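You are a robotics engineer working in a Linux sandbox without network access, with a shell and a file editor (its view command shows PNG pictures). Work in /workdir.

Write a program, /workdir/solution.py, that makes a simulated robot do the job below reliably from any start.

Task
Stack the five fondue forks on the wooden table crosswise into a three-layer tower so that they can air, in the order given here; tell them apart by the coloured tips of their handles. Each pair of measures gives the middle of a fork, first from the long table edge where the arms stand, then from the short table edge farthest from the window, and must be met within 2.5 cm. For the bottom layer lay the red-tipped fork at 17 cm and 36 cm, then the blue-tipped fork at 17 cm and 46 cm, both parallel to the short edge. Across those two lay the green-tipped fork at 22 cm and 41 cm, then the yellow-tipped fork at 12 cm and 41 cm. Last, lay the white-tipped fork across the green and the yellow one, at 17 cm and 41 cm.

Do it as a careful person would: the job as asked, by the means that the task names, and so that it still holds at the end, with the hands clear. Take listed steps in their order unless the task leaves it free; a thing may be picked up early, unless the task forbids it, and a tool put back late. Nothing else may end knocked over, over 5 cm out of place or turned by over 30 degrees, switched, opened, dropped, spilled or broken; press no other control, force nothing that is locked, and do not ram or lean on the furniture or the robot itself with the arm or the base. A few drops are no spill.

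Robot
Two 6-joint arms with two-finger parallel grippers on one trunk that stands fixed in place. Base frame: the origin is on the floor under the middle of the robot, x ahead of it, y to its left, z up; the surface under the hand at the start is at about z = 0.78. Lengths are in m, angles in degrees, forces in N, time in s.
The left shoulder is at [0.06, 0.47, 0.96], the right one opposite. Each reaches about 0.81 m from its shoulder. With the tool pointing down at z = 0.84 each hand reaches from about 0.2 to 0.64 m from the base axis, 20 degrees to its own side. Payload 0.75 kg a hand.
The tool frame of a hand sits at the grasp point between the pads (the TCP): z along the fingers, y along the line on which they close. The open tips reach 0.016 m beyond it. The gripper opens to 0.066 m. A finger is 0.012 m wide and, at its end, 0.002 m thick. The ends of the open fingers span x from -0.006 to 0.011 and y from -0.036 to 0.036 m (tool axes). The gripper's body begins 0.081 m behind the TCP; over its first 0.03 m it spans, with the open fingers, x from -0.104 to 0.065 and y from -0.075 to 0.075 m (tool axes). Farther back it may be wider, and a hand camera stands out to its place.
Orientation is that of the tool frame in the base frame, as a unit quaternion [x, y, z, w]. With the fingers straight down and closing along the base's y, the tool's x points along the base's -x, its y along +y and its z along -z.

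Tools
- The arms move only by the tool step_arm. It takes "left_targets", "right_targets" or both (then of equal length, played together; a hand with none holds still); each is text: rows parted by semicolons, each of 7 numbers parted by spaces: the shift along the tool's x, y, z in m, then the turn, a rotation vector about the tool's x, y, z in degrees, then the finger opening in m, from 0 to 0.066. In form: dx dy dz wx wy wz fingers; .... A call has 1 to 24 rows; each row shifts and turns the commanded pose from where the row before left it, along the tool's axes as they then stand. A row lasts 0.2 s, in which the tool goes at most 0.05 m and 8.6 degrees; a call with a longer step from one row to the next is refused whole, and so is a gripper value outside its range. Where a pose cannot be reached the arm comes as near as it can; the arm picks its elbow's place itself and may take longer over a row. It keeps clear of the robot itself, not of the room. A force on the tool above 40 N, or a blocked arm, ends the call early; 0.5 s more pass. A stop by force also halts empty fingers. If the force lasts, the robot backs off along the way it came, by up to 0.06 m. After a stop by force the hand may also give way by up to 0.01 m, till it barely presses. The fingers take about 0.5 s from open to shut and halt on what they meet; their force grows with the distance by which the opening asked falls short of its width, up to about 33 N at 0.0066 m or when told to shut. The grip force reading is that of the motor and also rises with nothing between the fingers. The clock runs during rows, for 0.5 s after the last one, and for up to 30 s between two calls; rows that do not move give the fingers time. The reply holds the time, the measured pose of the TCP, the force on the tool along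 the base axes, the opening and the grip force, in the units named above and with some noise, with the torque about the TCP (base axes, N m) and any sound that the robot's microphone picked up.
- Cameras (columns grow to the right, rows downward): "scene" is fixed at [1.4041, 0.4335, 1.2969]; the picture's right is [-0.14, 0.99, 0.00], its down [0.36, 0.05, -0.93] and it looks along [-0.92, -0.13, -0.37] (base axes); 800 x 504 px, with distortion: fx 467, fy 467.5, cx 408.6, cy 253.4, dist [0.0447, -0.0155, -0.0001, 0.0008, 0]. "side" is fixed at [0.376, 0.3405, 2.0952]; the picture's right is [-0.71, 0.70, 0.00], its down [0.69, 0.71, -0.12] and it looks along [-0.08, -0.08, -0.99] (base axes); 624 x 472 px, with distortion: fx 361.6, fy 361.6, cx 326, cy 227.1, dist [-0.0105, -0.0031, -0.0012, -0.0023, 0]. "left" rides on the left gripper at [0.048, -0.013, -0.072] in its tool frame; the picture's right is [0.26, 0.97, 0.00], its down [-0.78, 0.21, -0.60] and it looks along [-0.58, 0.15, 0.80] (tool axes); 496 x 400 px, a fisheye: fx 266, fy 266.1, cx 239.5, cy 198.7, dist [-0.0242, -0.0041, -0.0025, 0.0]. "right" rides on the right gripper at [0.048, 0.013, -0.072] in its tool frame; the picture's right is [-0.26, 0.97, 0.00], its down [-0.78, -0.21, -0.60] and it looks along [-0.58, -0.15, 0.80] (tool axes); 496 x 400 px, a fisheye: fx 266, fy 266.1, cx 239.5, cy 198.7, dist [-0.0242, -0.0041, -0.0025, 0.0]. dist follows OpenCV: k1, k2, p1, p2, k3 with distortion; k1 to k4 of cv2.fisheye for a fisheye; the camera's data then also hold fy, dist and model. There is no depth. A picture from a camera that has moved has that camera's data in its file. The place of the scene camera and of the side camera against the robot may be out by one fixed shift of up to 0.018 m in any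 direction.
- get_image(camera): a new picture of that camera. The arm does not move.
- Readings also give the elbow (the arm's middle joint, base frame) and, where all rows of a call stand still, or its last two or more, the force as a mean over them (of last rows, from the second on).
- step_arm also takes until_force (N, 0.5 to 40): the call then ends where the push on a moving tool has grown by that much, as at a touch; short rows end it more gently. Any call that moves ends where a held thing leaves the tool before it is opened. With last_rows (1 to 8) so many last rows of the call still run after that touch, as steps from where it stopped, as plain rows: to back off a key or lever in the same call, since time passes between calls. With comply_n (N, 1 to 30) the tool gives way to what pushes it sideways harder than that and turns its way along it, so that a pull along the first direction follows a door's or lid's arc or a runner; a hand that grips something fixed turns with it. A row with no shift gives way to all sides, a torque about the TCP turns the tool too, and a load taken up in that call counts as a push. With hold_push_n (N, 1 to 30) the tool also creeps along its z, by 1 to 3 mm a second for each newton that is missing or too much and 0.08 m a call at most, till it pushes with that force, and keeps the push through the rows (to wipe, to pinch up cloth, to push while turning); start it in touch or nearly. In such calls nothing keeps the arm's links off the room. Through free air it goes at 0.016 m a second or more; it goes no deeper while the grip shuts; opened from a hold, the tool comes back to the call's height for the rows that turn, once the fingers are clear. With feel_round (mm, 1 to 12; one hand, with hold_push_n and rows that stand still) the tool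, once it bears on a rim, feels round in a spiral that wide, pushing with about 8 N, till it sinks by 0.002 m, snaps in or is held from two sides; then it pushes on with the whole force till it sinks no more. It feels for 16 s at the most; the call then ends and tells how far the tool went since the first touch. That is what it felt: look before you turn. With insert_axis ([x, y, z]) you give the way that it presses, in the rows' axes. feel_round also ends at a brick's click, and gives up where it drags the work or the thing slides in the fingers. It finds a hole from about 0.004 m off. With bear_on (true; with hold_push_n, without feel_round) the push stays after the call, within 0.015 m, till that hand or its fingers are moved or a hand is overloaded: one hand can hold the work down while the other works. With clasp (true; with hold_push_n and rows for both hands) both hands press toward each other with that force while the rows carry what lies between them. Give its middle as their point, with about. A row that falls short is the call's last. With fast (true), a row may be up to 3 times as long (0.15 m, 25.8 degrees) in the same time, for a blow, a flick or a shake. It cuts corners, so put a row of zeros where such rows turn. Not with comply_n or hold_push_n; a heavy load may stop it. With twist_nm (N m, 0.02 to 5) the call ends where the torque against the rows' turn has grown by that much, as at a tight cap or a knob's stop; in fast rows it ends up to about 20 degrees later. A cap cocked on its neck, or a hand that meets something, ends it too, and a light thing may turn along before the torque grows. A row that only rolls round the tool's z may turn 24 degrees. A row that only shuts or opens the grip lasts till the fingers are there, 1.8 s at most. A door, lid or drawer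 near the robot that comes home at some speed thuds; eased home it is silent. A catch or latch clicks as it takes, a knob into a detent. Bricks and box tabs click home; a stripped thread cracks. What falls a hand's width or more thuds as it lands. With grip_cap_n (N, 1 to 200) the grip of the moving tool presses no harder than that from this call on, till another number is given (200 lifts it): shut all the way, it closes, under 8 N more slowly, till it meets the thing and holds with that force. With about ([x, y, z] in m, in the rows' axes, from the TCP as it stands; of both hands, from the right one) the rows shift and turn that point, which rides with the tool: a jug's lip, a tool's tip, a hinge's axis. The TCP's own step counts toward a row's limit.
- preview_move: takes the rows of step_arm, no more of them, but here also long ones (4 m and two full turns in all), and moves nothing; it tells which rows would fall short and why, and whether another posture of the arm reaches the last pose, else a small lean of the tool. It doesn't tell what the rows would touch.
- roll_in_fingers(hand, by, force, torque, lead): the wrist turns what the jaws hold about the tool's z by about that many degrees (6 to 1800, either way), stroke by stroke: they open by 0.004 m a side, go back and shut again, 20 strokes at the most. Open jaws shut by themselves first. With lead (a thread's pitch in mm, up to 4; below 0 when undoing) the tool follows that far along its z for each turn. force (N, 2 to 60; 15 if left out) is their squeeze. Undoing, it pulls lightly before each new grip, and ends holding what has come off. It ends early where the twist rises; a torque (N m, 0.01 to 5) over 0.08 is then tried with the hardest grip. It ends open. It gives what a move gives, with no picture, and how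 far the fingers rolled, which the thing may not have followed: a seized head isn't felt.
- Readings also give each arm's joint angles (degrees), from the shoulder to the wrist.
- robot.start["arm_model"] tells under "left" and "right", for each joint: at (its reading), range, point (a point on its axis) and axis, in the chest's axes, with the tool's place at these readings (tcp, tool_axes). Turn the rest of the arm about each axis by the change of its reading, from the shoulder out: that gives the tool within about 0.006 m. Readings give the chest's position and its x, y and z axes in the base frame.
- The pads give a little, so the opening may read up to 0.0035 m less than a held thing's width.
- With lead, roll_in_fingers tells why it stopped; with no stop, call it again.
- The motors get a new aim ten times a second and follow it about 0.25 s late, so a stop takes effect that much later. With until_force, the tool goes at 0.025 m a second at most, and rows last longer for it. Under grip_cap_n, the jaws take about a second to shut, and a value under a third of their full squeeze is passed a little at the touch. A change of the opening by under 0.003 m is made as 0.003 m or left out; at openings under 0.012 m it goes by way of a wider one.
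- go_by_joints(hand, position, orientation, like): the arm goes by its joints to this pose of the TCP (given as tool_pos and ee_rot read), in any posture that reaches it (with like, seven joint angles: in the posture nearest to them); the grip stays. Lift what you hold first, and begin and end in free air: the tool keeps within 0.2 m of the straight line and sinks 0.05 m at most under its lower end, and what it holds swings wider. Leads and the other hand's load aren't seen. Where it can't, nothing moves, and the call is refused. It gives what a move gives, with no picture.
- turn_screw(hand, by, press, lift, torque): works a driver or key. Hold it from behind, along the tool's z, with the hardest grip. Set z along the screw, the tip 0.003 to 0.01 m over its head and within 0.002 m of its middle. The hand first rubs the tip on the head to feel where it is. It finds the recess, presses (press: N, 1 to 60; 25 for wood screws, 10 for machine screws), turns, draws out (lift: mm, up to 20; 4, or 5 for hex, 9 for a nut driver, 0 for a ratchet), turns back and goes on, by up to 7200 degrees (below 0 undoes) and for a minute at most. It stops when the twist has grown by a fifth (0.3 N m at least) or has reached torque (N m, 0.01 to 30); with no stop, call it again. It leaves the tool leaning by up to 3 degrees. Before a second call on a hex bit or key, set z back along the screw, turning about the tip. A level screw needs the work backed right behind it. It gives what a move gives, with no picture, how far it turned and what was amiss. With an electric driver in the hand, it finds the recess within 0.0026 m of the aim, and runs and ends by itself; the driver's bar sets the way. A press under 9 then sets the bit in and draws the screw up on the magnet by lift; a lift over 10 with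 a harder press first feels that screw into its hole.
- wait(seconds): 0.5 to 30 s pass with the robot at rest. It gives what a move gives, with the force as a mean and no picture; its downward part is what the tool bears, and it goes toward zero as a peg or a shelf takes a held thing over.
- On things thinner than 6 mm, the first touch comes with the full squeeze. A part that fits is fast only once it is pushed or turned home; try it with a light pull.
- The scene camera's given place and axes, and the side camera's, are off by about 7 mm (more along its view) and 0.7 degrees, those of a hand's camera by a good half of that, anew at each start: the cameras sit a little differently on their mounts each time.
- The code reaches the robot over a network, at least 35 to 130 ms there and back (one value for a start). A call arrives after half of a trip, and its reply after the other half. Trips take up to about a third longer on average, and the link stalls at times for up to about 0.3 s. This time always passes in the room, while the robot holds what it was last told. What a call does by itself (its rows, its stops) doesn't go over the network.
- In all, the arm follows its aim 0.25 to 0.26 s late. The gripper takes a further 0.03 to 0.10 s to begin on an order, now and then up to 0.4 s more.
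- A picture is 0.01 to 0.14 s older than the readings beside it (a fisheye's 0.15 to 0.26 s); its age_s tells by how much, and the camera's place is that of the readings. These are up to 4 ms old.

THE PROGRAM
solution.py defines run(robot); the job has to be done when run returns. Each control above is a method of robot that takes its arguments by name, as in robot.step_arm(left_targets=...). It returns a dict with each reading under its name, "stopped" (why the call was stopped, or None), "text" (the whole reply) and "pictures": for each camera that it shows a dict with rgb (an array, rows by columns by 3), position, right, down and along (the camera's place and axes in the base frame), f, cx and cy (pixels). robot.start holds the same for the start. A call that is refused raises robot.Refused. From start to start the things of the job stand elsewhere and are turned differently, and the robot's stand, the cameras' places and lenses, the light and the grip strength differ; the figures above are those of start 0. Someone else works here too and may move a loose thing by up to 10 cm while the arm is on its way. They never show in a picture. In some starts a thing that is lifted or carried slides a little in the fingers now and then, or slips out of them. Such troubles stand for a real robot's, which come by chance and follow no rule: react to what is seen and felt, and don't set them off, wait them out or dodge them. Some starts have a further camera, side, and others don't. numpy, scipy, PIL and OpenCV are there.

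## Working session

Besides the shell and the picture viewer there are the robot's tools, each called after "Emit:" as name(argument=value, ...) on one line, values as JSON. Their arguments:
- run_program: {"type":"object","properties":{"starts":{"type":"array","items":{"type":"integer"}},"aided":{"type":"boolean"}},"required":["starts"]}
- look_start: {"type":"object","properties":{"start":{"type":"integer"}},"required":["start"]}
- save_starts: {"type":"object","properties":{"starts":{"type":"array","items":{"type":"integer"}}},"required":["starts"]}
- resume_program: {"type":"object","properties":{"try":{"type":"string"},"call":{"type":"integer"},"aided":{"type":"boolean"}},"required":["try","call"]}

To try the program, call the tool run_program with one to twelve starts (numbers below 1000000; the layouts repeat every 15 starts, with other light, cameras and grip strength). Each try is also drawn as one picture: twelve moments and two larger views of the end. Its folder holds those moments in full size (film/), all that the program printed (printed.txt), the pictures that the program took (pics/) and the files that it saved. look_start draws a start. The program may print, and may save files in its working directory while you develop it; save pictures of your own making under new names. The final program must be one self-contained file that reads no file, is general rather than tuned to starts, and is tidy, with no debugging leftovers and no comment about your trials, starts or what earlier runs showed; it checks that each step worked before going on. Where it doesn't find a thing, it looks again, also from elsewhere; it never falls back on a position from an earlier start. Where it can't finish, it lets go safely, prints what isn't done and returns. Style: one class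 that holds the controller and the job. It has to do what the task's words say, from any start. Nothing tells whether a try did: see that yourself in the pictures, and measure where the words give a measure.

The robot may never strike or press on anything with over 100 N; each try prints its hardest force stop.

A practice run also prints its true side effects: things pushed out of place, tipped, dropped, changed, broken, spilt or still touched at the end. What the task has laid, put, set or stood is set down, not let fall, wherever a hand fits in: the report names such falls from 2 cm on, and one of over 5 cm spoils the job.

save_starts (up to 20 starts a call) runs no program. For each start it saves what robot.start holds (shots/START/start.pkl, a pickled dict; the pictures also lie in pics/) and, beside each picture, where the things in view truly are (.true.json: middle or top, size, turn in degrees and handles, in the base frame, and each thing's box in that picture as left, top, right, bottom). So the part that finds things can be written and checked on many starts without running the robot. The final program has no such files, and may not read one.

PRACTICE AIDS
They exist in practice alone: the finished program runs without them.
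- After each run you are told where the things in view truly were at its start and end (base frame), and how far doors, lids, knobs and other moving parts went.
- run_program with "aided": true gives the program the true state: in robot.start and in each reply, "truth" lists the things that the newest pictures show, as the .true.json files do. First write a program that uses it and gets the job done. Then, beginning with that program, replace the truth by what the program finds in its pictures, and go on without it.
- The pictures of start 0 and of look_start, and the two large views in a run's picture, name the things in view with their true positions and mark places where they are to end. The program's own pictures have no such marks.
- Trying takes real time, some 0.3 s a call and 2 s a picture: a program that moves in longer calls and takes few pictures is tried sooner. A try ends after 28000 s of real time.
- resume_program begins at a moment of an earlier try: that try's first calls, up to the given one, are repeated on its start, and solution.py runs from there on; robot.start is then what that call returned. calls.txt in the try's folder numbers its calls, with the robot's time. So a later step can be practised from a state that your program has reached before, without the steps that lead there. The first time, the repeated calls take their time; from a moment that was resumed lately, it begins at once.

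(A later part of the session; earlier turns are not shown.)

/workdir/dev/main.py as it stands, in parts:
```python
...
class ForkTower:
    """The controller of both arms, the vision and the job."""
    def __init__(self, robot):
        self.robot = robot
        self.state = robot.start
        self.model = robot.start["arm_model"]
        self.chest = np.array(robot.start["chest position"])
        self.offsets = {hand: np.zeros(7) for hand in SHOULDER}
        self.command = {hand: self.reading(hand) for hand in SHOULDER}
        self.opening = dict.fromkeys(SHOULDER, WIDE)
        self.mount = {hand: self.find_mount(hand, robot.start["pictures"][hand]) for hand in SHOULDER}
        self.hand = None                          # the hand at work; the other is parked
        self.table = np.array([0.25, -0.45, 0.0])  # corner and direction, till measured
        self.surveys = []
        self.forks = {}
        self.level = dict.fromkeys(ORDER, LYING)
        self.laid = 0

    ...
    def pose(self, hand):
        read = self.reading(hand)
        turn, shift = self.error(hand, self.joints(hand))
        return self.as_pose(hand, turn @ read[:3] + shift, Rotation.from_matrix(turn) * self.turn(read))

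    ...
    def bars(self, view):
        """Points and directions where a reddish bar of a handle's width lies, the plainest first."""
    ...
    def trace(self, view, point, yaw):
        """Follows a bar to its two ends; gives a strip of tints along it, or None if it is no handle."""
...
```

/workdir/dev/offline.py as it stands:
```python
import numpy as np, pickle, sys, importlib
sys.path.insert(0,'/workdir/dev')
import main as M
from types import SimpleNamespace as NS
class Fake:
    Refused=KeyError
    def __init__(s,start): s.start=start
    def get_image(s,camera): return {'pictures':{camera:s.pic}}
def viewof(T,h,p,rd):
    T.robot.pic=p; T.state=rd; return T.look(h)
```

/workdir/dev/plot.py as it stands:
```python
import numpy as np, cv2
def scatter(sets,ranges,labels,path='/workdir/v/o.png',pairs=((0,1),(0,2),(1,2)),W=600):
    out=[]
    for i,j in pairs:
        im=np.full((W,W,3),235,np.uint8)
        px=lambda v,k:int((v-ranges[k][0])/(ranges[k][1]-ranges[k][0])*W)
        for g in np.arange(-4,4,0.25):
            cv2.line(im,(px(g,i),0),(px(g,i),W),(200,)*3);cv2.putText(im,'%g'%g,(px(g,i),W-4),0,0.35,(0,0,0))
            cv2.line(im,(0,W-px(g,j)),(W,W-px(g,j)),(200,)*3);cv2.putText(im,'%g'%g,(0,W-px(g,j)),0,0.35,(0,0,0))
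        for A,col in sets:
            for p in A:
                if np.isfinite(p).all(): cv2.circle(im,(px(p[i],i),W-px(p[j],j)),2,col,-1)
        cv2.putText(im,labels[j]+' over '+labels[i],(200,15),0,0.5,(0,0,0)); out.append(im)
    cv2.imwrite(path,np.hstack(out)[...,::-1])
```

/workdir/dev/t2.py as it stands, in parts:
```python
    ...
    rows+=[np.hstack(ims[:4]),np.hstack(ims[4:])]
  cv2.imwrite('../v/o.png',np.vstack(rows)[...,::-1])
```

Emit:
run_program(starts=[0,3,9], aided=true)

```text
start 0: the program ran to its end; ended at 227 s after 191 calls; force stops 0; side effects: none; picture: runs/005_start0/film.png
truly, at the start (base frame, m): fondue fork middle [0.386, 0.159, 0.785], turned 0.0 degrees; table edge top [0.39, 0.4, 0.78], turned 0.0 degrees; fondue fork middle [0.352, 0.209, 0.785], turned 0.0 degrees; fondue fork middle [0.435, -0.252, 0.785], turned 90.0 degrees; fondue fork middle [0.553, -0.308, 0.785], turned 90.0 degrees; fondue fork middle [0.363, 0.373, 0.785], turned 0.0 degrees; kitchen scale tare button middle [0.574, 0.045, 0.799], slid to -0.0 (shut 0.0, open 0.002); chicory leaf middle [0.546, 0.316, 0.785], turned -89.0 degrees; flake roller crank middle [0.684, -0.39, 0.882], turned to -0.0 degrees (shut 0.0, open 360.0); chicory leaf middle [0.6, 0.318, 0.785], turned -91.0 degrees; kitchen scale middle [0.66, 0.1, 0.789], turned -90.0 degrees; chicory leaf middle [0.541, 0.443, 0.785], turned -90.0 degrees; apple ring middle [0.672, 0.276, 0.784], turned -97.0 degrees
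truly, at the end (base frame, m): fondue fork middle [0.386, 0.159, 0.785], turned 0.0 degrees; table edge top [0.39, 0.4, 0.78], turned 0.0 degrees; fondue fork middle [0.352, 0.209, 0.785], turned 0.0 degrees; fondue fork middle [0.435, -0.252, 0.785], turned 90.0 degrees; fondue fork middle [0.553, -0.308, 0.785], turned 90.0 degrees; fondue fork middle [0.363, 0.373, 0.785], turned 0.0 degrees; chicory leaf middle [0.546, 0.316, 0.785], turned -89.0 degrees; flake roller crank middle [0.684, -0.39, 0.882], turned to -0.0 degrees (shut 0.0, open 360.0); kitchen scale tare button middle [0.574, 0.045, 0.799], slid to -0.0 (shut 0.0, open 0.002); chicory leaf middle [0.6, 0.318, 0.785], turned -91.0 degrees; chicory leaf middle [0.541, 0.443, 0.785], turned -90.0 degrees
truly, parts that move: kitchen scale tare button slides from 0 (shut) to 2 (open) mm: -0 at the start, -0 to -0 on the way, -0 at the end; flake roller crank turns from 0 (shut) to 360 (open) degrees: -0 at the start, -0 to -0 on the way, -0 at the end
Not done (too many moves failed); not laid: red, blue, green, yellow, white.

start 3: the program ran to its end; ended at 453 s after 300 calls; force stops 0; side effects: none; picture: runs/005_start3/film.png
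truly, at the start (base frame, m): fondue fork middle [0.381, 0.12, 0.785], turned 0.0 degrees; table edge top [0.39, 0.35, 0.78], turned 0.0 degrees; fondue fork middle [0.389, 0.207, 0.785], turned 0.0 degrees; fondue fork middle [0.475, -0.334, 0.785], turned 90.0 degrees; fondue fork middle [0.531, -0.353, 0.785], turned 90.0 degrees; fondue fork middle [0.354, 0.257, 0.785], turned 0.0 degrees; kitchen scale tare button middle [0.574, -0.005, 0.799], slid to -0.0 (shut 0.0, open 0.002); chicory leaf middle [0.546, 0.266, 0.785], turned -89.0 degrees; chicory leaf middle [0.6, 0.268, 0.785], turned -91.0 degrees; kitchen scale middle [0.66, 0.05, 0.789], turned -90.0 degrees; chicory leaf middle [0.541, 0.393, 0.785], turned -90.0 degrees; apple ring middle [0.672, 0.226, 0.784], turned -97.0 degrees; flake roller crank middle [0.684, -0.44, 0.882], turned to -0.0 degrees (shut 0.0, open 360.0); chicory leaf middle [0.602, 0.392, 0.785], turned -91.0 degrees; apple ring middle [0.672, 0.315, 0.784], turned -96.0 degrees
truly, at the end (base frame, m): fondue fork middle [0.381, 0.12, 0.785], turned 0.0 degrees; table edge top [0.39, 0.35, 0.78], turned 0.0 degrees; fondue fork middle [0.389, 0.207, 0.785], turned 0.0 degrees; fondue fork middle [0.475, -0.334, 0.785], turned 90.0 degrees; fondue fork middle [0.531, -0.353, 0.785], turned 90.0 degrees; fondue fork middle [0.354, 0.257, 0.785], turned 0.0 degrees; chicory leaf middle [0.541, 0.393, 0.785], turned -90.0 degrees; chicory leaf middle [0.546, 0.266, 0.785], turned -89.0 degrees; chicory leaf middle [0.602, 0.392, 0.785], turned -91.0 degrees; chicory leaf middle [0.6, 0.268, 0.785], turned -91.0 degrees; flake roller crank middle [0.684, -0.44, 0.882], turned to -0.0 degrees (shut 0.0, open 360.0); apple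 ring middle [0.673, 0.404, 0.784], turned -114.0 degrees; apple ring middle [0.672, 0.315, 0.784], turned -96.0 degrees; apple ring middle [0.672, 0.226, 0.784], turned -97.0 degrees
truly, parts that move: kitchen scale tare button slides from 0 (shut) to 2 (open) mm: -0 at the start, -0 to -0 on the way, -0 at the end; flake roller crank turns from 0 (shut) to 360 (open) degrees: -0 at the start, -0 to -0 on the way, -0 at the end
Not done (too many moves failed); not laid: red, blue, green, yellow, white.

start 9: the program ran to its end; ended at 1079 s after 816 calls; force stops 0; side effects: none; picture: runs/005_start9/film.png
truly, at the start (base frame, m): fondue fork middle [0.405, 0.191, 0.785], turned 0.0 degrees; table edge top [0.44, 0.45, 0.78], turned 0.0 degrees; fondue fork middle [0.433, 0.262, 0.785], turned 0.0 degrees; fondue fork middle [0.495, -0.27, 0.785], turned 90.0 degrees; fondue fork middle [0.55, -0.216, 0.785], turned 90.0 degrees; fondue fork middle [0.438, 0.308, 0.785], turned 0.0 degrees; kitchen scale tare button middle [0.624, 0.095, 0.799], slid to -0.0 (shut 0.0, open 0.002); chicory leaf middle [0.596, 0.366, 0.785], turned -89.0 degrees; kitchen scale middle [0.71, 0.15, 0.789], turned -90.0 degrees
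truly, at the end (base frame, m): fondue fork middle [0.48, -0.041, 0.785], turned -3.0 degrees; table edge top [0.44, 0.45, 0.78], turned 0.0 degrees; fondue fork middle [0.482, 0.062, 0.785], turned 0.0 degrees; fondue fork middle [0.456, 0.486, 0.785], turned 89.0 degrees; fondue fork middle [0.579, -0.2, 0.785], turned 89.0 degrees; fondue fork middle [0.438, 0.308, 0.785], turned 0.0 degrees; chicory leaf middle [0.596, 0.366, 0.785], turned -89.0 degrees; chicory leaf middle [0.591, 0.493, 0.785], turned -90.0 degrees; chicory leaf middle [0.65, 0.368, 0.785], turned -91.0 degrees; chicory leaf middle [0.652, 0.492, 0.785], turned -91.0 degrees; kitchen scale tare button middle [0.624, 0.095, 0.799], slid to -0.0 (shut 0.0, open 0.002)
truly, parts that move: kitchen scale tare button slides from 0 (shut) to 2 (open) mm: -0 at the start, -0 to -0 on the way, -0 at the end; flake roller crank turns from 0 (shut) to 360 (open) degrees: -0 at the start, -0 to -0 on the way, -0 at the end
Stopped with the green-tipped fork: stopped in row 1 (left hand): the held thing left the tool; the commanded pose is now the measured one
Not done (too many moves failed); not laid: green, yellow, white.
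```

```bash
cd /workdir/dev; cat > trace.py <<'EOF'
import pickle,sys,numpy as np
from types import SimpleNamespace as NS
np.set_printoptions(precision=3,suppress=True,linewidth=200)
def load(r): return pickle.load(open(f'/workdir/runs/{r}/log.pkl','rb'))
def fk(tr): return [(*t['centre'],t['yaw'],t['tilt']) for t in tr if 'fork' in t['name']]
def P(p): return '[%.3f %.3f %.4f %.0f %.1f %.1f]'%tuple(p)
if __name__=='__main__':
    L=load(sys.argv[1]); t0,t1=float(sys.argv[2]),float(sys.argv[3]); lev=int(sys.argv[4]) if len(sys.argv)>4 else 0
    t=0;hand='left';npic=0;tr=[]
    for e in L[1:]:
        if e[0]=='step_arm':
            t=e[3]['time_s']; hand=list(e[2])[0].split('_')[0]; r=e[3]
            if t0<=t<=t1 and r['stopped']: print('   STOP',t,r['stopped'])
        if e[0]=='get_image': npic+=1; tr=e[3].get('truth',[])
        if not t0<=t<=t1: continue
        if e[0]=='truth' and lev>=1: print('        truth',sorted(fk(e[2]),key=lambda f:np.hypot(f[0]-pose[0],f[1]-pose[1]))[:2])
        if e[0]=='enter' and e[1][-1] in('take','put','search','recover','inspect','free_place'): print('%.0f'%t,'>'.join(e[1][1:]),e[2])
        if e[0]=='leave':
            n=e[1][-1];d=e[3];pose=d['pose'][hand]
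            if n=='drive' and lev>=2: print('      ',e[1][-2],hand[0],P(pose),'lag',((pose-d['command'][hand])[:3]*1000).round(0),'F',r[hand+'_ft_force'],r[hand+'_opening'])
            if n in('settle','lower','rise','fingers') and lev==1: print('      ',n,hand[0],P(pose),e[2],r[hand+'_opening'])
            if n=='note': print('    pic',npic,hand[0],P(pose),{c:'%.3f %.3f %.0f'%(*d['forks'][c].middle[:2],d['forks'][c].yaw) for c in e[2]})
            if n in('take','in_hand'): print('    ',n,'->',e[2])
            if n=='free_place': print('    ->',e[2][0].hand,e[2][0].grip,round(e[2][0].cost,1),P(e[2][0].pick),P(e[2][0].place))
            if n=='measure_table': print('table',d['table'],{h:o.round(1) for h,o in d['offsets'].items()},{c:'%.3f %.3f %.0f'%(*f.middle[:2],f.yaw) for c,f in d['forks'].items()})
            if n=='inspect': print('    laid',d['laid'])
EOF
python trace.py 005_start0 0 75 2 | tail -32; python trace.py 005_start3 35 85 2 | tail -30
```

```text
       rise l [0.298 0.171 0.8503 -2 1.8 -3.2] lag [ -8.   2. -10.] F [-1.3, 1.9, -10.4] 0.0659
       travel l [0.358 0.198 0.9815 -0 0.3 14.6] lag [-6. -4.  2.] F [-15.7, 10.9, -6.8] 0.0659
    pic 14 l [0.358 0.198 0.9815 -0 0.3 14.6] {'white': '0.362 0.376 -0', 'blue': '0.350 0.211 -1', 'red': '0.381 0.161 -1'}
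     take -> False
52 take ['red']
       travel l [0.298 0.162 0.8783 -0 -0.0 -2.8] lag [-5. -5. -6.] F [11.3, -13.5, -1.6] 0.0659
    pic 15 l [0.298 0.162 0.8783 -0 -0.0 -2.8] {'blue': '0.350 0.210 -2', 'red': '0.382 0.159 -2'}
       settle l [0.306 0.160 0.8335 -2 -1.2 -5.4] lag [-3. -7.  7.] F [2.0, -4.6, 6.8] 0.0659
       settle l [0.303 0.163 0.8181 -2 0.1 -4.0] lag [-5. -5.  6.] F [-3.8, 4.8, 4.0] 0.0659
    pic 16 l [0.303 0.163 0.8181 -2 0.1 -4.0] {'blue': '0.350 0.208 -2'}
58 take>search ['red']
       rise l [0.299 0.168 0.8349 -2 1.9 -2.6] lag [ -8.  -0. -10.] F [-2.2, 2.0, -9.4] 0.0659
       rise l [0.299 0.168 0.8491 -2 1.9 -2.6] lag [ -9.   0. -10.] F [-1.4, 1.2, -9.6] 0.0659
       travel l [0.360 0.201 0.9840 -0 0.5 14.7] lag [-5. -2.  4.] F [-16.6, 11.8, -5.5] 0.0659
    pic 17 l [0.360 0.201 0.9840 -0 0.5 14.7] {'white': '0.363 0.376 -0', 'blue': '0.350 0.211 -1', 'red': '0.382 0.162 -0'}
     take -> False
63 take ['red']
       travel l [0.299 0.166 0.8789 -0 -0.0 -3.1] lag [-4. -0. -6.] F [11.0, -13.4, -2.3] 0.0659
    pic 18 l [0.299 0.166 0.8789 -0 -0.0 -3.1] {'blue': '0.349 0.209 -2', 'red': '0.382 0.159 -2'}
       settle l [0.307 0.157 0.8341 -1 -1.4 -5.3] lag [-2. -4.  9.] F [3.4, -2.6, 6.3] 0.0659
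       settle l [0.304 0.160 0.8202 -2 -0.0 -4.1] lag [-3. -5.  9.] F [-0.4, 0.1, 4.9] 0.0659
    pic 19 l [0.304 0.160 0.8202 -2 -0.0 -4.1] {'blue': '0.349 0.208 -3'}
68 take>search ['red']
       rise l [0.298 0.169 0.8317 -2 2.0 -2.5] lag [ -8.   3. -10.] F [-2.1, 1.5, -9.8] 0.0659
       rise l [0.299 0.168 0.8490 -2 2.1 -2.4] lag [ -8.   2. -11.] F [-2.5, 0.3, -10.4] 0.0659
       travel l [0.358 0.198 0.9824 -0 0.3 14.6] lag [-7. -4.  2.] F [-15.6, 11.4, -6.6] 0.0659
    pic 20 l [0.358 0.198 0.9824 -0 0.3 14.6] {'blue': '0.350 0.211 -1', 'red': '0.382 0.162 -0'}
     take -> False
73 take ['red']
       travel l [0.300 0.165 0.8772 -0 -0.0 -2.7] lag [-4. -3. -7.] F [12.1, -14.4, -1.4] 0.0659
    pic 21 l [0.300 0.165 0.8772 -0 -0.0 -2.7] {'blue': '0.349 0.209 -2'}
75 take>search ['red']
56 take>search ['red']
       rise l [0.298 0.129 0.8305 -1 2.1 1.1] lag [ -6.   3. -15.] F [-2.3, 1.3, -10.6] 0.0659
       rise l [0.299 0.128 0.8497 -1 2.1 1.1] lag [ -6.   2. -16.] F [-2.5, 2.4, -9.6] 0.0659
       travel l [0.416 0.104 0.9796 -69 1.0 14.5] lag [-3.  3. -0.] F [-20.0, 22.2, -7.8] 0.0659
    pic 15 l [0.416 0.104 0.9796 -69 1.0 14.5] {'red': '0.378 0.119 -0'}
     take -> False
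62 free_place ['red']
    -> left -0.07 0.0 [0.308 0.120 0.7850 -0 0.0 0.0] [0.335 0.001 0.7850 0 -2.0 0.0]
62 take ['red']
       travel l [0.303 0.117 0.8742 1 0.3 1.2] lag [ -0.  -3. -11.] F [11.4, -15.4, -1.4] 0.0659
    pic 16 l [0.303 0.117 0.8742 1 0.3 1.2] {'red': '0.379 0.119 -1', 'white': '0.354 0.256 -0', 'blue': '0.389 0.205 -1'}
       settle l [0.304 0.118 0.8378 -0 -1.7 -0.8] lag [-0. -5.  7.] F [2.1, -3.2, 6.2] 0.0659
       settle l [0.303 0.122 0.8161 -1 0.4 -0.2] lag [-1. -3.  3.] F [-4.5, 5.8, 3.8] 0.0659
       settle l [0.302 0.122 0.8178 -1 0.5 0.1] lag [-3. -1.  0.] F [-9.2, 13.8, 0.6] 0.0659
    pic 17 l [0.302 0.122 0.8178 -1 0.5 0.1] {'white': '0.353 0.255 -0', 'blue': '0.388 0.203 -2'}
71 take>search ['red']
       rise l [0.299 0.126 0.8346 -1 2.2 1.4] lag [ -6.   3. -15.] F [-1.9, 1.2, -10.1] 0.0659
       rise l [0.300 0.125 0.8499 -1 2.2 1.4] lag [ -6.   2. -15.] F [-1.1, 2.1, -8.8] 0.0659
       travel l [0.415 0.102 0.9802 -69 0.9 14.3] lag [-4.  1.  0.] F [-13.4, 13.8, -4.4] 0.0659
    pic 18 l [0.415 0.102 0.9802 -69 0.9 14.3] {'red': '0.378 0.119 -0'}
     take -> False
77 free_place ['red']
    -> left -0.07 0.0 [0.308 0.119 0.7850 -0 0.0 0.0] [0.335 0.001 0.7850 0 -2.0 0.0]
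77 take ['red']
       travel l [0.302 0.118 0.8755 1 0.3 1.3] lag [ -1.  -2. -10.] F [10.8, -13.7, -2.2] 0.0659
    pic 19 l [0.302 0.118 0.8755 1 0.3 1.3] {'red': '0.380 0.119 -1', 'white': '0.354 0.256 -0', 'blue': '0.388 0.205 -1'}
       settle l [0.307 0.116 0.8349 -1 -1.6 -1.3] lag [ 1. -5.  5.] F [3.1, -3.1, 6.2] 0.0659
       settle l [0.304 0.120 0.8174 -1 0.3 0.0] lag [ 1. -4.  2.] F [-5.2, 5.8, 1.9] 0.0659
    pic 20 l [0.304 0.120 0.8174 -1 0.3 0.0] {'white': '0.353 0.255 -1', 'blue': '0.387 0.203 -2'}
84 take>search ['red']
```

```bash
cd /workdir/dev; python trace.py 005_start9 45 330 0 | cut -c1-220 | head -70
```

```text
    pic 12 l [0.357 0.198 0.9823 -1 -0.8 14.9] {'red': '0.397 0.182 0', 'blue': '0.429 0.253 1', 'white': '0.433 0.298 1'}
     take -> False
48 take ['red']
    pic 13 l [0.315 0.183 0.8759 1 1.0 -3.3] {'red': '0.397 0.184 0', 'white': '0.430 0.295 -1'}
    pic 14 l [0.320 0.184 0.8188 -0 0.0 -3.9] {}
54 take>search ['red']
    pic 15 l [0.358 0.200 0.9851 -1 -0.9 14.8] {'red': '0.397 0.182 1', 'blue': '0.429 0.252 0', 'white': '0.434 0.298 1'}
     take -> False
60 take ['red']
    pic 16 l [0.316 0.181 0.8767 1 1.0 -3.2] {'red': '0.397 0.183 -0', 'white': '0.430 0.296 -1'}
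    pic 17 l [0.319 0.184 0.8202 -0 -0.2 -4.3] {}
65 take>search ['red']
    pic 18 l [0.359 0.201 0.9847 -1 -0.8 14.8] {'red': '0.397 0.182 1', 'blue': '0.429 0.253 1', 'white': '0.434 0.298 1'}
     take -> False
70 take ['red']
    pic 19 l [0.316 0.182 0.8751 1 1.0 -3.2] {'red': '0.397 0.184 -0', 'white': '0.429 0.297 -1'}
    pic 20 l [0.320 0.183 0.8198 -0 -0.3 -4.5] {'red': '0.397 0.184 -1'}
     take -> True
93 put ['red']
     in_hand -> -0.06981018218672608
109 inspect []
    pic 22 l [0.371 0.041 0.8965 -0 -9.1 5.9] {'red': '0.472 -0.044 -1', 'blue': '0.426 0.249 1'}
    laid 1
112 take ['blue']
    pic 23 l [0.349 0.245 0.8774 2 0.2 1.0] {'blue': '0.429 0.255 -0', 'white': '0.433 0.299 -2'}
    pic 24 l [0.352 0.258 0.8176 -0 0.3 0.2] {'white': '0.433 0.295 -5'}
118 take>search ['blue']
    pic 25 l [0.459 0.261 0.9815 -70 -0.1 14.2] {'blue': '0.429 0.256 0', 'white': '0.434 0.301 0'}
     take -> False
125 take ['blue']
    pic 26 l [0.355 0.255 0.8789 1 0.3 1.2] {'blue': '0.429 0.257 0', 'white': '0.433 0.301 -1'}
    pic 27 l [0.352 0.256 0.8195 -0 0.1 -0.2] {'white': '0.432 0.295 -5'}
132 take>search ['blue']
    pic 28 l [0.458 0.260 0.9813 -70 -0.4 14.0] {'blue': '0.429 0.256 0', 'white': '0.434 0.301 0'}
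     take -> False
139 take ['blue']
    pic 29 l [0.354 0.255 0.8774 1 0.2 1.1] {'blue': '0.429 0.256 0', 'white': '0.433 0.301 -1'}
    pic 30 l [0.353 0.257 0.8192 0 0.3 -0.1] {'blue': '0.428 0.256 -1', 'white': '0.432 0.294 -5'}
     take -> True
163 put ['blue']
     in_hand -> -0.06653299717970748
181 inspect []
    pic 32 l [0.370 0.043 0.8951 -0 -8.8 6.1] {'red': '0.472 -0.045 -1', 'blue': '0.473 0.057 -0'}
    laid 2
184 take ['green']
    pic 33 r [0.446 -0.382 0.8687 80 0.3 -7.5] {'green': '0.493 -0.270 90'}
    pic 34 r [0.486 -0.348 0.8197 88 0.0 -6.0] {'green': '0.492 -0.270 90'}
     take -> True
216 put ['green']
     in_hand -> -0.06983262337990523
238 inspect []
    pic 36 r [0.418 -0.112 0.8831 62 0.4 6.2] {}
    pic 37 r [0.443 -0.140 0.8814 91 1.3 4.9] {'blue': '0.479 0.062 0'}
    pic 38 r [0.386 -0.032 0.9023 -8 0.4 5.4] {'red': '0.472 -0.040 -2', 'blue': '0.475 0.060 -1', 'green': '0.523 0.010 88'}
    laid 3
249 search ['yellow']
    pic 39 l [0.360 0.045 0.9819 -1 0.9 15.0] {'red': '0.474 -0.054 -2', 'blue': '0.477 0.051 -0'}
    pic 40 r [0.368 -0.059 0.9709 -8 -0.0 15.0] {'red': '0.471 -0.042 -2', 'blue': '0.475 0.059 -1', 'green': '0.526 0.010 87'}
    pic 41 l [0.421 0.104 0.9759 -70 0.2 14.8] {'green': '0.530 -0.002 88'}
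    pic 42 r [0.419 -0.126 0.9702 61 0.2 14.4] {'green': '0.530 0.011 87', 'yellow': '0.548 -0.217 90'}
275 take ['yellow']
    pic 43 r [0.515 -0.326 0.8634 81 0.8 -3.8] {'yellow': '0.547 -0.216 90'}
    pic 44 r [0.548 -0.300 0.8207 88 -0.2 -1.9] {'yellow': '0.547 -0.216 90'}
     take -> True
304 put ['yellow']
     in_hand -> -0.07011755105381351
324 inspect []
    pic 46 r [0.418 -0.114 0.8808 62 0.7 5.8] {'yellow': '0.425 0.006 86'}
    pic 47 r [0.443 -0.139 0.8803 91 1.5 4.9] {'yellow': '0.426 0.005 87'}
```

```bash
cd /workdir/dev; python trace.py 005_start9 324 520 0 | cut -c1-220 | head -60; cat > pics.py <<'EOF'
from trace import *
import cv2
L=load(sys.argv[1]); G=[e for e in L if e[0]=='get_image']; ims=[]
for k in map(int,sys.argv[2:]):
    im=list(G[k-1][3]['pictures'].values())[0]['rgb'].copy(); cv2.putText(im,str(k),(5,20),0,0.7,(255,255,0),2); ims.append(im)
while len(ims)%3 and len(ims)>3: ims.append(ims[0]*0)
cv2.imwrite('/workdir/v/o.png',np.vstack([np.hstack(ims[i:i+3]) for i in range(0,len(ims),3)])[...,::-1])
EOF
python pics.py 005_start9 14 24 36 37 22 32
```

```text
    pic 46 r [0.418 -0.114 0.8808 62 0.7 5.8] {'yellow': '0.425 0.006 86'}
    pic 47 r [0.443 -0.139 0.8803 91 1.5 4.9] {'yellow': '0.426 0.005 87'}
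    pic 48 r [0.384 -0.031 0.9029 -8 0.3 5.3] {'red': '0.445 0.031 33', 'blue': '0.446 0.093 15', 'yellow': '0.421 0.011 86'}
    pic 49 l [0.370 0.049 0.9120 0 -9.8 4.9] {'red': '0.444 0.027 34', 'blue': '0.444 0.091 16', 'yellow': '0.419 0.007 88'}
    pic 50 l [0.398 0.065 0.8944 40 -8.5 5.2] {'blue': '0.446 0.091 16'}
    laid 0
342 free_place ['yellow']
    -> right -0.07 0.1 [0.417 -0.063 0.7950 88 -2.0 0.0] [0.571 -0.268 0.7850 90 -2.0 0.0]
342 take ['yellow']
    pic 51 r [0.414 -0.091 0.8843 79 -1.7 -0.6] {'yellow': '0.425 0.008 87'}
    pic 52 r [0.417 -0.068 0.8270 84 -2.0 -0.0] {'yellow': '0.424 0.009 85'}
     take -> True
376 put ['yellow']
     in_hand -> -0.06933382202682793
395 inspect []
    laid 0
395 free_place ['green']
    -> right -0.07 6.1 [0.526 -0.058 0.7890 87 -12.0 -8.0] [0.491 -0.328 0.7850 90 0.0 -8.0]
395 take ['green']
    pic 54 r [0.502 -0.113 0.8588 79 -9.5 -7.0] {}
397 take>search ['green']
    pic 55 l [0.423 0.103 0.9780 -70 0.7 13.7] {'green': '0.436 0.111 86'}
     take -> False
405 free_place ['green']
    -> left -0.07 0.6 [0.432 0.041 0.7890 86 -6.0 2.0] [0.454 0.392 0.7850 90 0.0 2.0]
405 take ['green']
    pic 56 l [0.420 0.045 0.8911 87 -6.4 2.6] {'red': '0.444 0.027 33', 'blue': '0.447 0.091 15', 'green': '0.424 0.135 86', 'white': '0.437 0.293 1'}
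     take -> False
412 free_place ['green']
    -> left -0.07 0.0 [0.419 0.065 0.7890 86 0.0 0.0] [0.454 0.392 0.7850 90 0.0 0.0]
412 take ['green']
    pic 57 l [0.414 0.063 0.8930 87 -0.5 0.5] {'red': '0.445 0.025 32', 'blue': '0.447 0.092 16', 'green': '0.424 0.134 86', 'white': '0.438 0.293 1'}
    pic 58 l [0.419 0.060 0.8227 86 0.0 0.0] {'blue': '0.448 0.091 15'}
418 take>search ['green']
    pic 59 l [0.417 0.105 0.9829 -69 -0.1 14.1] {'green': '0.422 0.132 86', 'blue': '0.445 0.089 15'}
     take -> False
428 free_place ['green']
    -> left -0.07 0.0 [0.417 0.062 0.7890 86 0.0 0.0] [0.454 0.392 0.7850 90 0.0 0.0]
428 take ['green']
    pic 60 l [0.415 0.062 0.8912 87 -0.0 0.6] {'red': '0.444 0.026 33', 'blue': '0.448 0.092 16', 'green': '0.424 0.134 86', 'white': '0.438 0.294 1'}
    pic 61 l [0.420 0.059 0.8252 86 0.0 0.2] {'green': '0.414 0.137 91', 'blue': '0.447 0.092 15'}
     take -> False
448 free_place ['green']
    -> left -0.07 0.0 [0.416 0.067 0.7890 91 0.0 0.0] [0.454 0.392 0.7850 90 0.0 0.0]
448 take ['green']
    pic 62 l [0.413 0.069 0.8685 92 1.4 -1.1] {'red': '0.445 0.025 31', 'blue': '0.446 0.092 16', 'green': '0.424 0.135 86'}
    pic 63 l [0.418 0.060 0.8215 86 0.0 0.0] {'blue': '0.447 0.092 15'}
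455 take>search ['green']
    pic 64 l [0.416 0.105 0.9791 -69 -0.3 14.5] {'green': '0.422 0.133 86', 'blue': '0.445 0.090 15'}
     take -> False
464 free_place ['green']
    -> left -0.07 0.0 [0.417 0.063 0.7890 86 0.0 0.0] [0.454 0.392 0.7850 90 0.0 0.0]
464 take ['green']
    pic 65 l [0.414 0.065 0.8897 87 0.1 0.5] {'red': '0.445 0.026 32', 'blue': '0.447 0.092 16', 'green': '0.424 0.135 86', 'white': '0.438 0.294 1'}
    pic 66 l [0.419 0.058 0.8257 86 -0.1 0.3] {'green': '0.413 0.137 92', 'blue': '0.448 0.092 15'}
     take -> False
486 free_place ['green']
    -> left -0.07 0.0 [0.415 0.067 0.7890 92 0.0 0.0] [0.454 0.392 0.7850 90 0.0 0.0]
486 take ['green']
    pic 67 l [0.410 0.069 0.8667 92 1.6 -1.3] {'red': '0.445 0.026 31', 'blue': '0.446 0.093 16', 'green': '0.424 0.136 86'}
```

View /workdir/v/o.png

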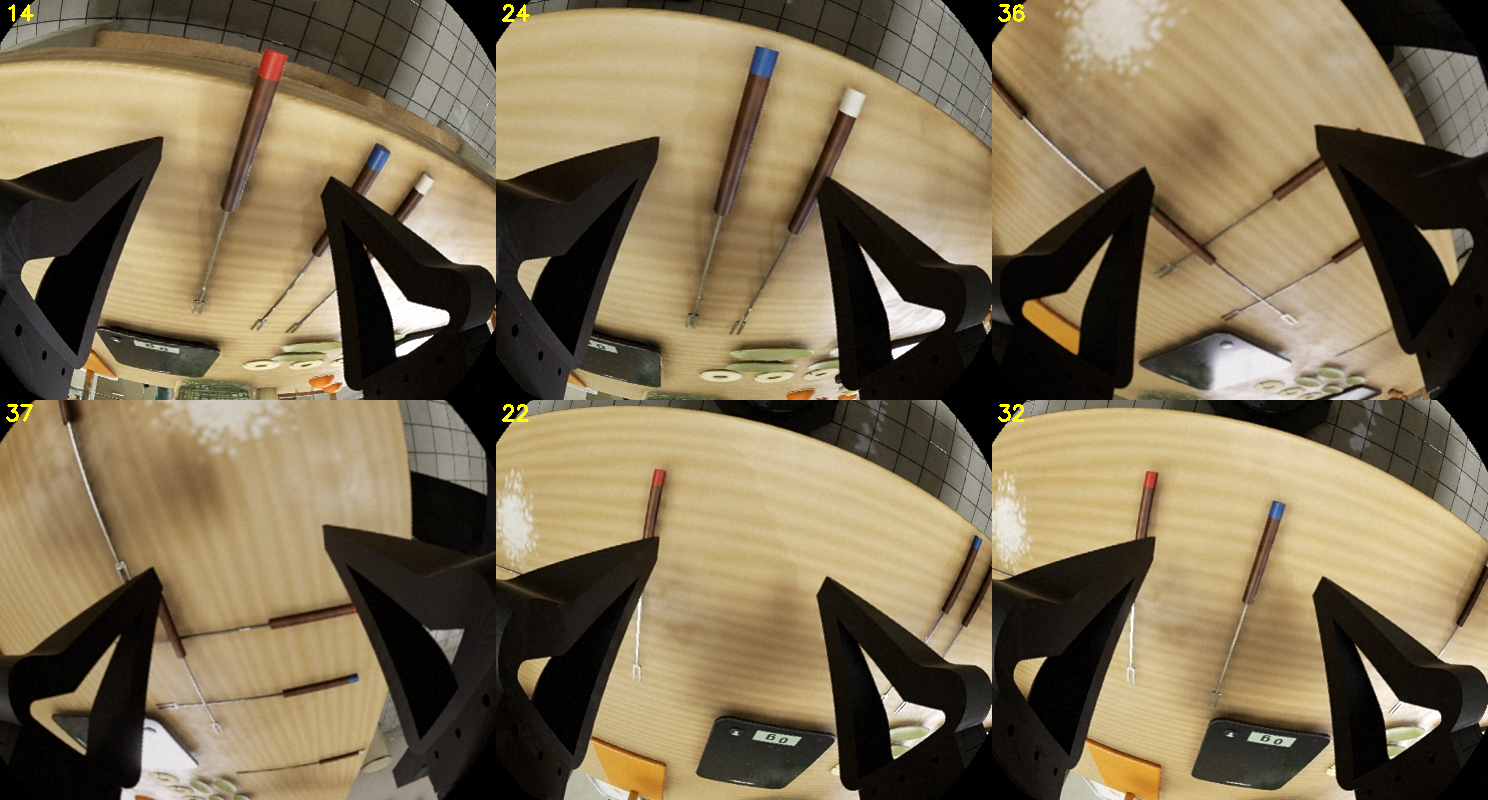

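```bash
cd /workdir/dev; python trace.py 005_start9 275 326 2 | cut -c1-200; cat > replay.py <<'EOF'
from offline import *
from trace import load
def replay(r,cal=True):
    L=load(r); T=M.ForkTower(Fake(L[0][1])); out=[]; rd=L[0][1]
    for e in L:
        if e[0]=='leave' and e[1][-1]=='measure_table' and cal: T.table=e[3]['table'];T.offsets=e[3]['offsets']
        if e[0]=='step_arm': rd=e[3]
        if e[0]=='get_image': h=e[2]['camera']; out.append(NS(h=h,p=e[3]['pictures'][h],rd=rd,stack=e[1],truth=e[3].get('truth')))
    return T,out
EOF
python - <<'EOF'
from replay import *
import cv2
T,V=replay('005_start9'); ims=[]
for k in(14,24,58,61):
    x=V[k-1]; v=viewof(T,x.h,x.p,x.rd)
    print(k,[(p[:2].round(3),y,T.trace(v,p,y) is not None) for p,y in T.bars(v)][:6])
    ims.append(np.nan_to_num(v.tints[...,0]*400+60).clip(0,255).astype(np.uint8))
cv2.imwrite('../v/o.png',np.hstack(ims))
EOF
```

```text
       travel r [0.515 -0.326 0.8634 81 0.8 -3.8] lag [-37. -32. -21.] F [9.5, 3.2, 1.4] 0.0658
    pic 43 r [0.515 -0.326 0.8634 81 0.8 -3.8] {'yellow': '0.547 -0.216 90'}
       settle r [0.545 -0.301 0.8259 87 -0.7 -2.8] lag [-36. -38. -15.] F [-19.3, -6.9, 1.9] 0.0658
       settle r [0.547 -0.300 0.8210 88 -0.2 -1.9] lag [-33. -38. -14.] F [-21.0, -8.6, 0.7] 0.0658
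       settle r [0.548 -0.300 0.8207 88 -0.2 -1.9] lag [-33. -38. -14.] F [-19.7, -8.7, 0.8] 0.0658
       settle r [0.548 -0.300 0.8207 88 -0.2 -1.9] lag [-33. -37. -13.] F [-11.9, -4.4, 2.6] 0.0658
    pic 44 r [0.548 -0.300 0.8207 88 -0.2 -1.9] {'yellow': '0.547 -0.216 90'}
       fingers r [0.548 -0.300 0.8204 88 -0.2 -1.9] lag [-32. -37. -13.] F [-13.0, -5.2, 2.7] 0.0338
        truth [(0.55, -0.216, 0.785, 90.0, 0), (0.478, -0.038, 0.785, -1.0, 0)]
       settle r [0.546 -0.295 0.8052 88 0.8 -1.8] lag [-34. -38. -13.] F [-16.6, -6.9, 3.8] 0.0338
       settle r [0.550 -0.293 0.8046 87 -0.3 -2.5] lag [-30. -36. -13.] F [6.2, 1.4, 4.0] 0.0338
       settle r [0.549 -0.292 0.8032 88 -0.3 -2.1] lag [-29. -36. -15.] F [6.7, 0.9, 1.9] 0.0338
       settle r [0.546 -0.293 0.8010 88 0.1 -2.0] lag [-30. -37. -19.] F [9.7, 2.5, -0.2] 0.0338
       lower r [0.545 -0.287 0.7948 88 0.4 -1.9] lag [-32. -37. -13.] F [-15.5, -7.0, 3.0] 0.0338
       lower r [0.547 -0.286 0.7902 87 0.2 -1.9] lag [-31. -37. -12.] F [-11.2, -5.3, 4.6] 0.0338
       lower r [0.546 -0.286 0.7859 88 0.5 -1.8] lag [-32. -37. -13.] F [-18.1, -7.7, 3.1] 0.0338
       lower r [0.547 -0.286 0.7849 87 0.4 -1.8] lag [-31. -36. -11.] F [-10.5, -4.8, 5.7] 0.0335
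       lower r [0.547 -0.286 0.7848 87 0.4 -1.8] lag [-31. -36.  -9.] F [-12.4, -6.0, 9.3] 0.0333
       lower r [0.547 -0.286 0.7848 87 0.4 -1.8] lag [-31. -36. -15.] F [-2.1, -1.0, 4.0] 0.0333
        truth [(0.55, -0.216, 0.785, 90.0, 0), (0.478, -0.038, 0.785, -1.0, 0)]
       fingers r [0.547 -0.286 0.7849 87 0.2 -1.7] lag [-30. -36. -15.] F [1.4, -0.8, 3.1] 0.0099
        truth [(0.551, -0.216, 0.785, 89.0, 0), (0.478, -0.038, 0.785, -1.0, 0)]
       rise r [0.540 -0.288 0.8131 88 2.6 -0.8] lag [-38. -38. -37.] F [-2.6, -1.0, -9.2] 0.0099
       rise r [0.541 -0.287 0.8342 88 2.5 -0.9] lag [-37. -38. -38.] F [-1.7, -0.7, -8.7] 0.0096
     take -> True
304 put ['yellow']
       put r [0.425 -0.078 0.8261 81 -1.2 -2.6] lag [ -1. -21.  -8.] F [-15.1, -17.6, -0.2] 0.0096
     in_hand -> -0.07011755105381351
       put r [0.429 -0.073 0.8092 81 -2.2 -3.3] lag [  4. -17.  -4.] F [2.9, 1.6, 5.9] 0.0099
       settle r [0.424 -0.060 0.8085 86 -2.0 -1.9] lag [  5. -19.  -8.] F [-12.4, -17.0, 1.3] 0.0099
       settle r [0.422 -0.057 0.8115 87 -2.0 -1.7] lag [  5. -19. -10.] F [-15.3, -19.2, 0.2] 0.0099
       settle r [0.421 -0.056 0.8113 87 -1.6 -2.0] lag [  4. -17. -11.] F [-0.8, 0.0, 1.6] 0.0099
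       settle r [0.421 -0.057 0.8074 87 -2.0 -1.9] lag [  3. -17. -17.] F [13.1, 14.5, 1.3] 0.0099
       lower r [0.422 -0.057 0.8060 87 -2.3 -2.1] lag [  2. -16. -10.] F [1.9, 1.2, 3.3] 0.0099
       lower r [0.424 -0.055 0.8046 87 -2.7 -2.7] lag [  4. -14.  -4.] F [2.4, 4.6, 5.1] 0.0099
       lower r [0.421 -0.059 0.8048 87 -1.8 -1.6] lag [  1. -18. -19.] F [-9.3, -10.1, -2.3] 0.0099
        truth [(0.427, 0.011, 0.794, 87.0, 3), (0.451, 0.035, 0.785, 33.0, 0)]
       fingers r [0.421 -0.059 0.8074 87 -1.7 -1.5] lag [  1. -18. -16.] F [-11.2, -11.7, -1.4] 0.0338
        truth [(0.427, 0.01, 0.789, 87.0, 2), (0.451, 0.035, 0.785, 33.0, 0)]
       rise r [0.419 -0.062 0.8244 87 -0.6 -0.1] lag [ -1. -21. -34.] F [-2.5, -2.2, -8.9] 0.0338
       rise r [0.419 -0.063 0.8426 87 -0.4 -0.1] lag [ -1. -22. -34.] F [-1.8, -0.9, -9.3] 0.0338
        truth [(0.427, 0.01, 0.789, 87.0, 2), (0.451, 0.035, 0.785, 33.0, 0)]
324 inspect []
       travel r [0.418 -0.114 0.8808 62 0.7 5.8] lag [ -7. -18. -29.] F [14.6, 16.3, -3.4] 0.0658
    pic 46 r [0.418 -0.114 0.8808 62 0.7 5.8] {'yellow': '0.425 0.006 86'}
14 [(array([0.292, 0.183]), np.float64(0.0), False), (array([0.332, 0.295]), np.float64(6.0), False), (array([0.322, 0.251]), np.float64(24.0), False), (array([0.29 , 0.137]), np.float64(90.0), False), (array([0.39 , 0.253]), np.float64(0.0), False)]
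24 [(array([0.342, 0.301]), np.float64(0.0), True), (array([0.338, 0.255]), np.float64(0.0), False), (array([0.382, 0.301]), np.float64(0.0), True)]
58 [(array([0.384, 0.073]), np.float64(18.0), True), (array([0.356, 0.065]), np.float64(18.0), True), (array([ 0.402, -0.001]), np.float64(30.0), True), (array([0.414, 0.059]), np.float64(90.0), True), (array([ 0.342, -0.031]), np.float64(156.0), False), (array([0.418, 0.097]), np.float64(78.0), False)]
61 [(array([0.363, 0.067]), np.float64(18.0), True), (array([0.377, 0.071]), np.float64(18.0), True), (array([0.391, 0.075]), np.float64(18.0), True), (array([ 0.403, -0.001]), np.float64(36.0), True), (array([0.413, 0.049]), np.float64(90.0), True), (array([0.415, 0.063]), np.float64(84.0), True)]
```

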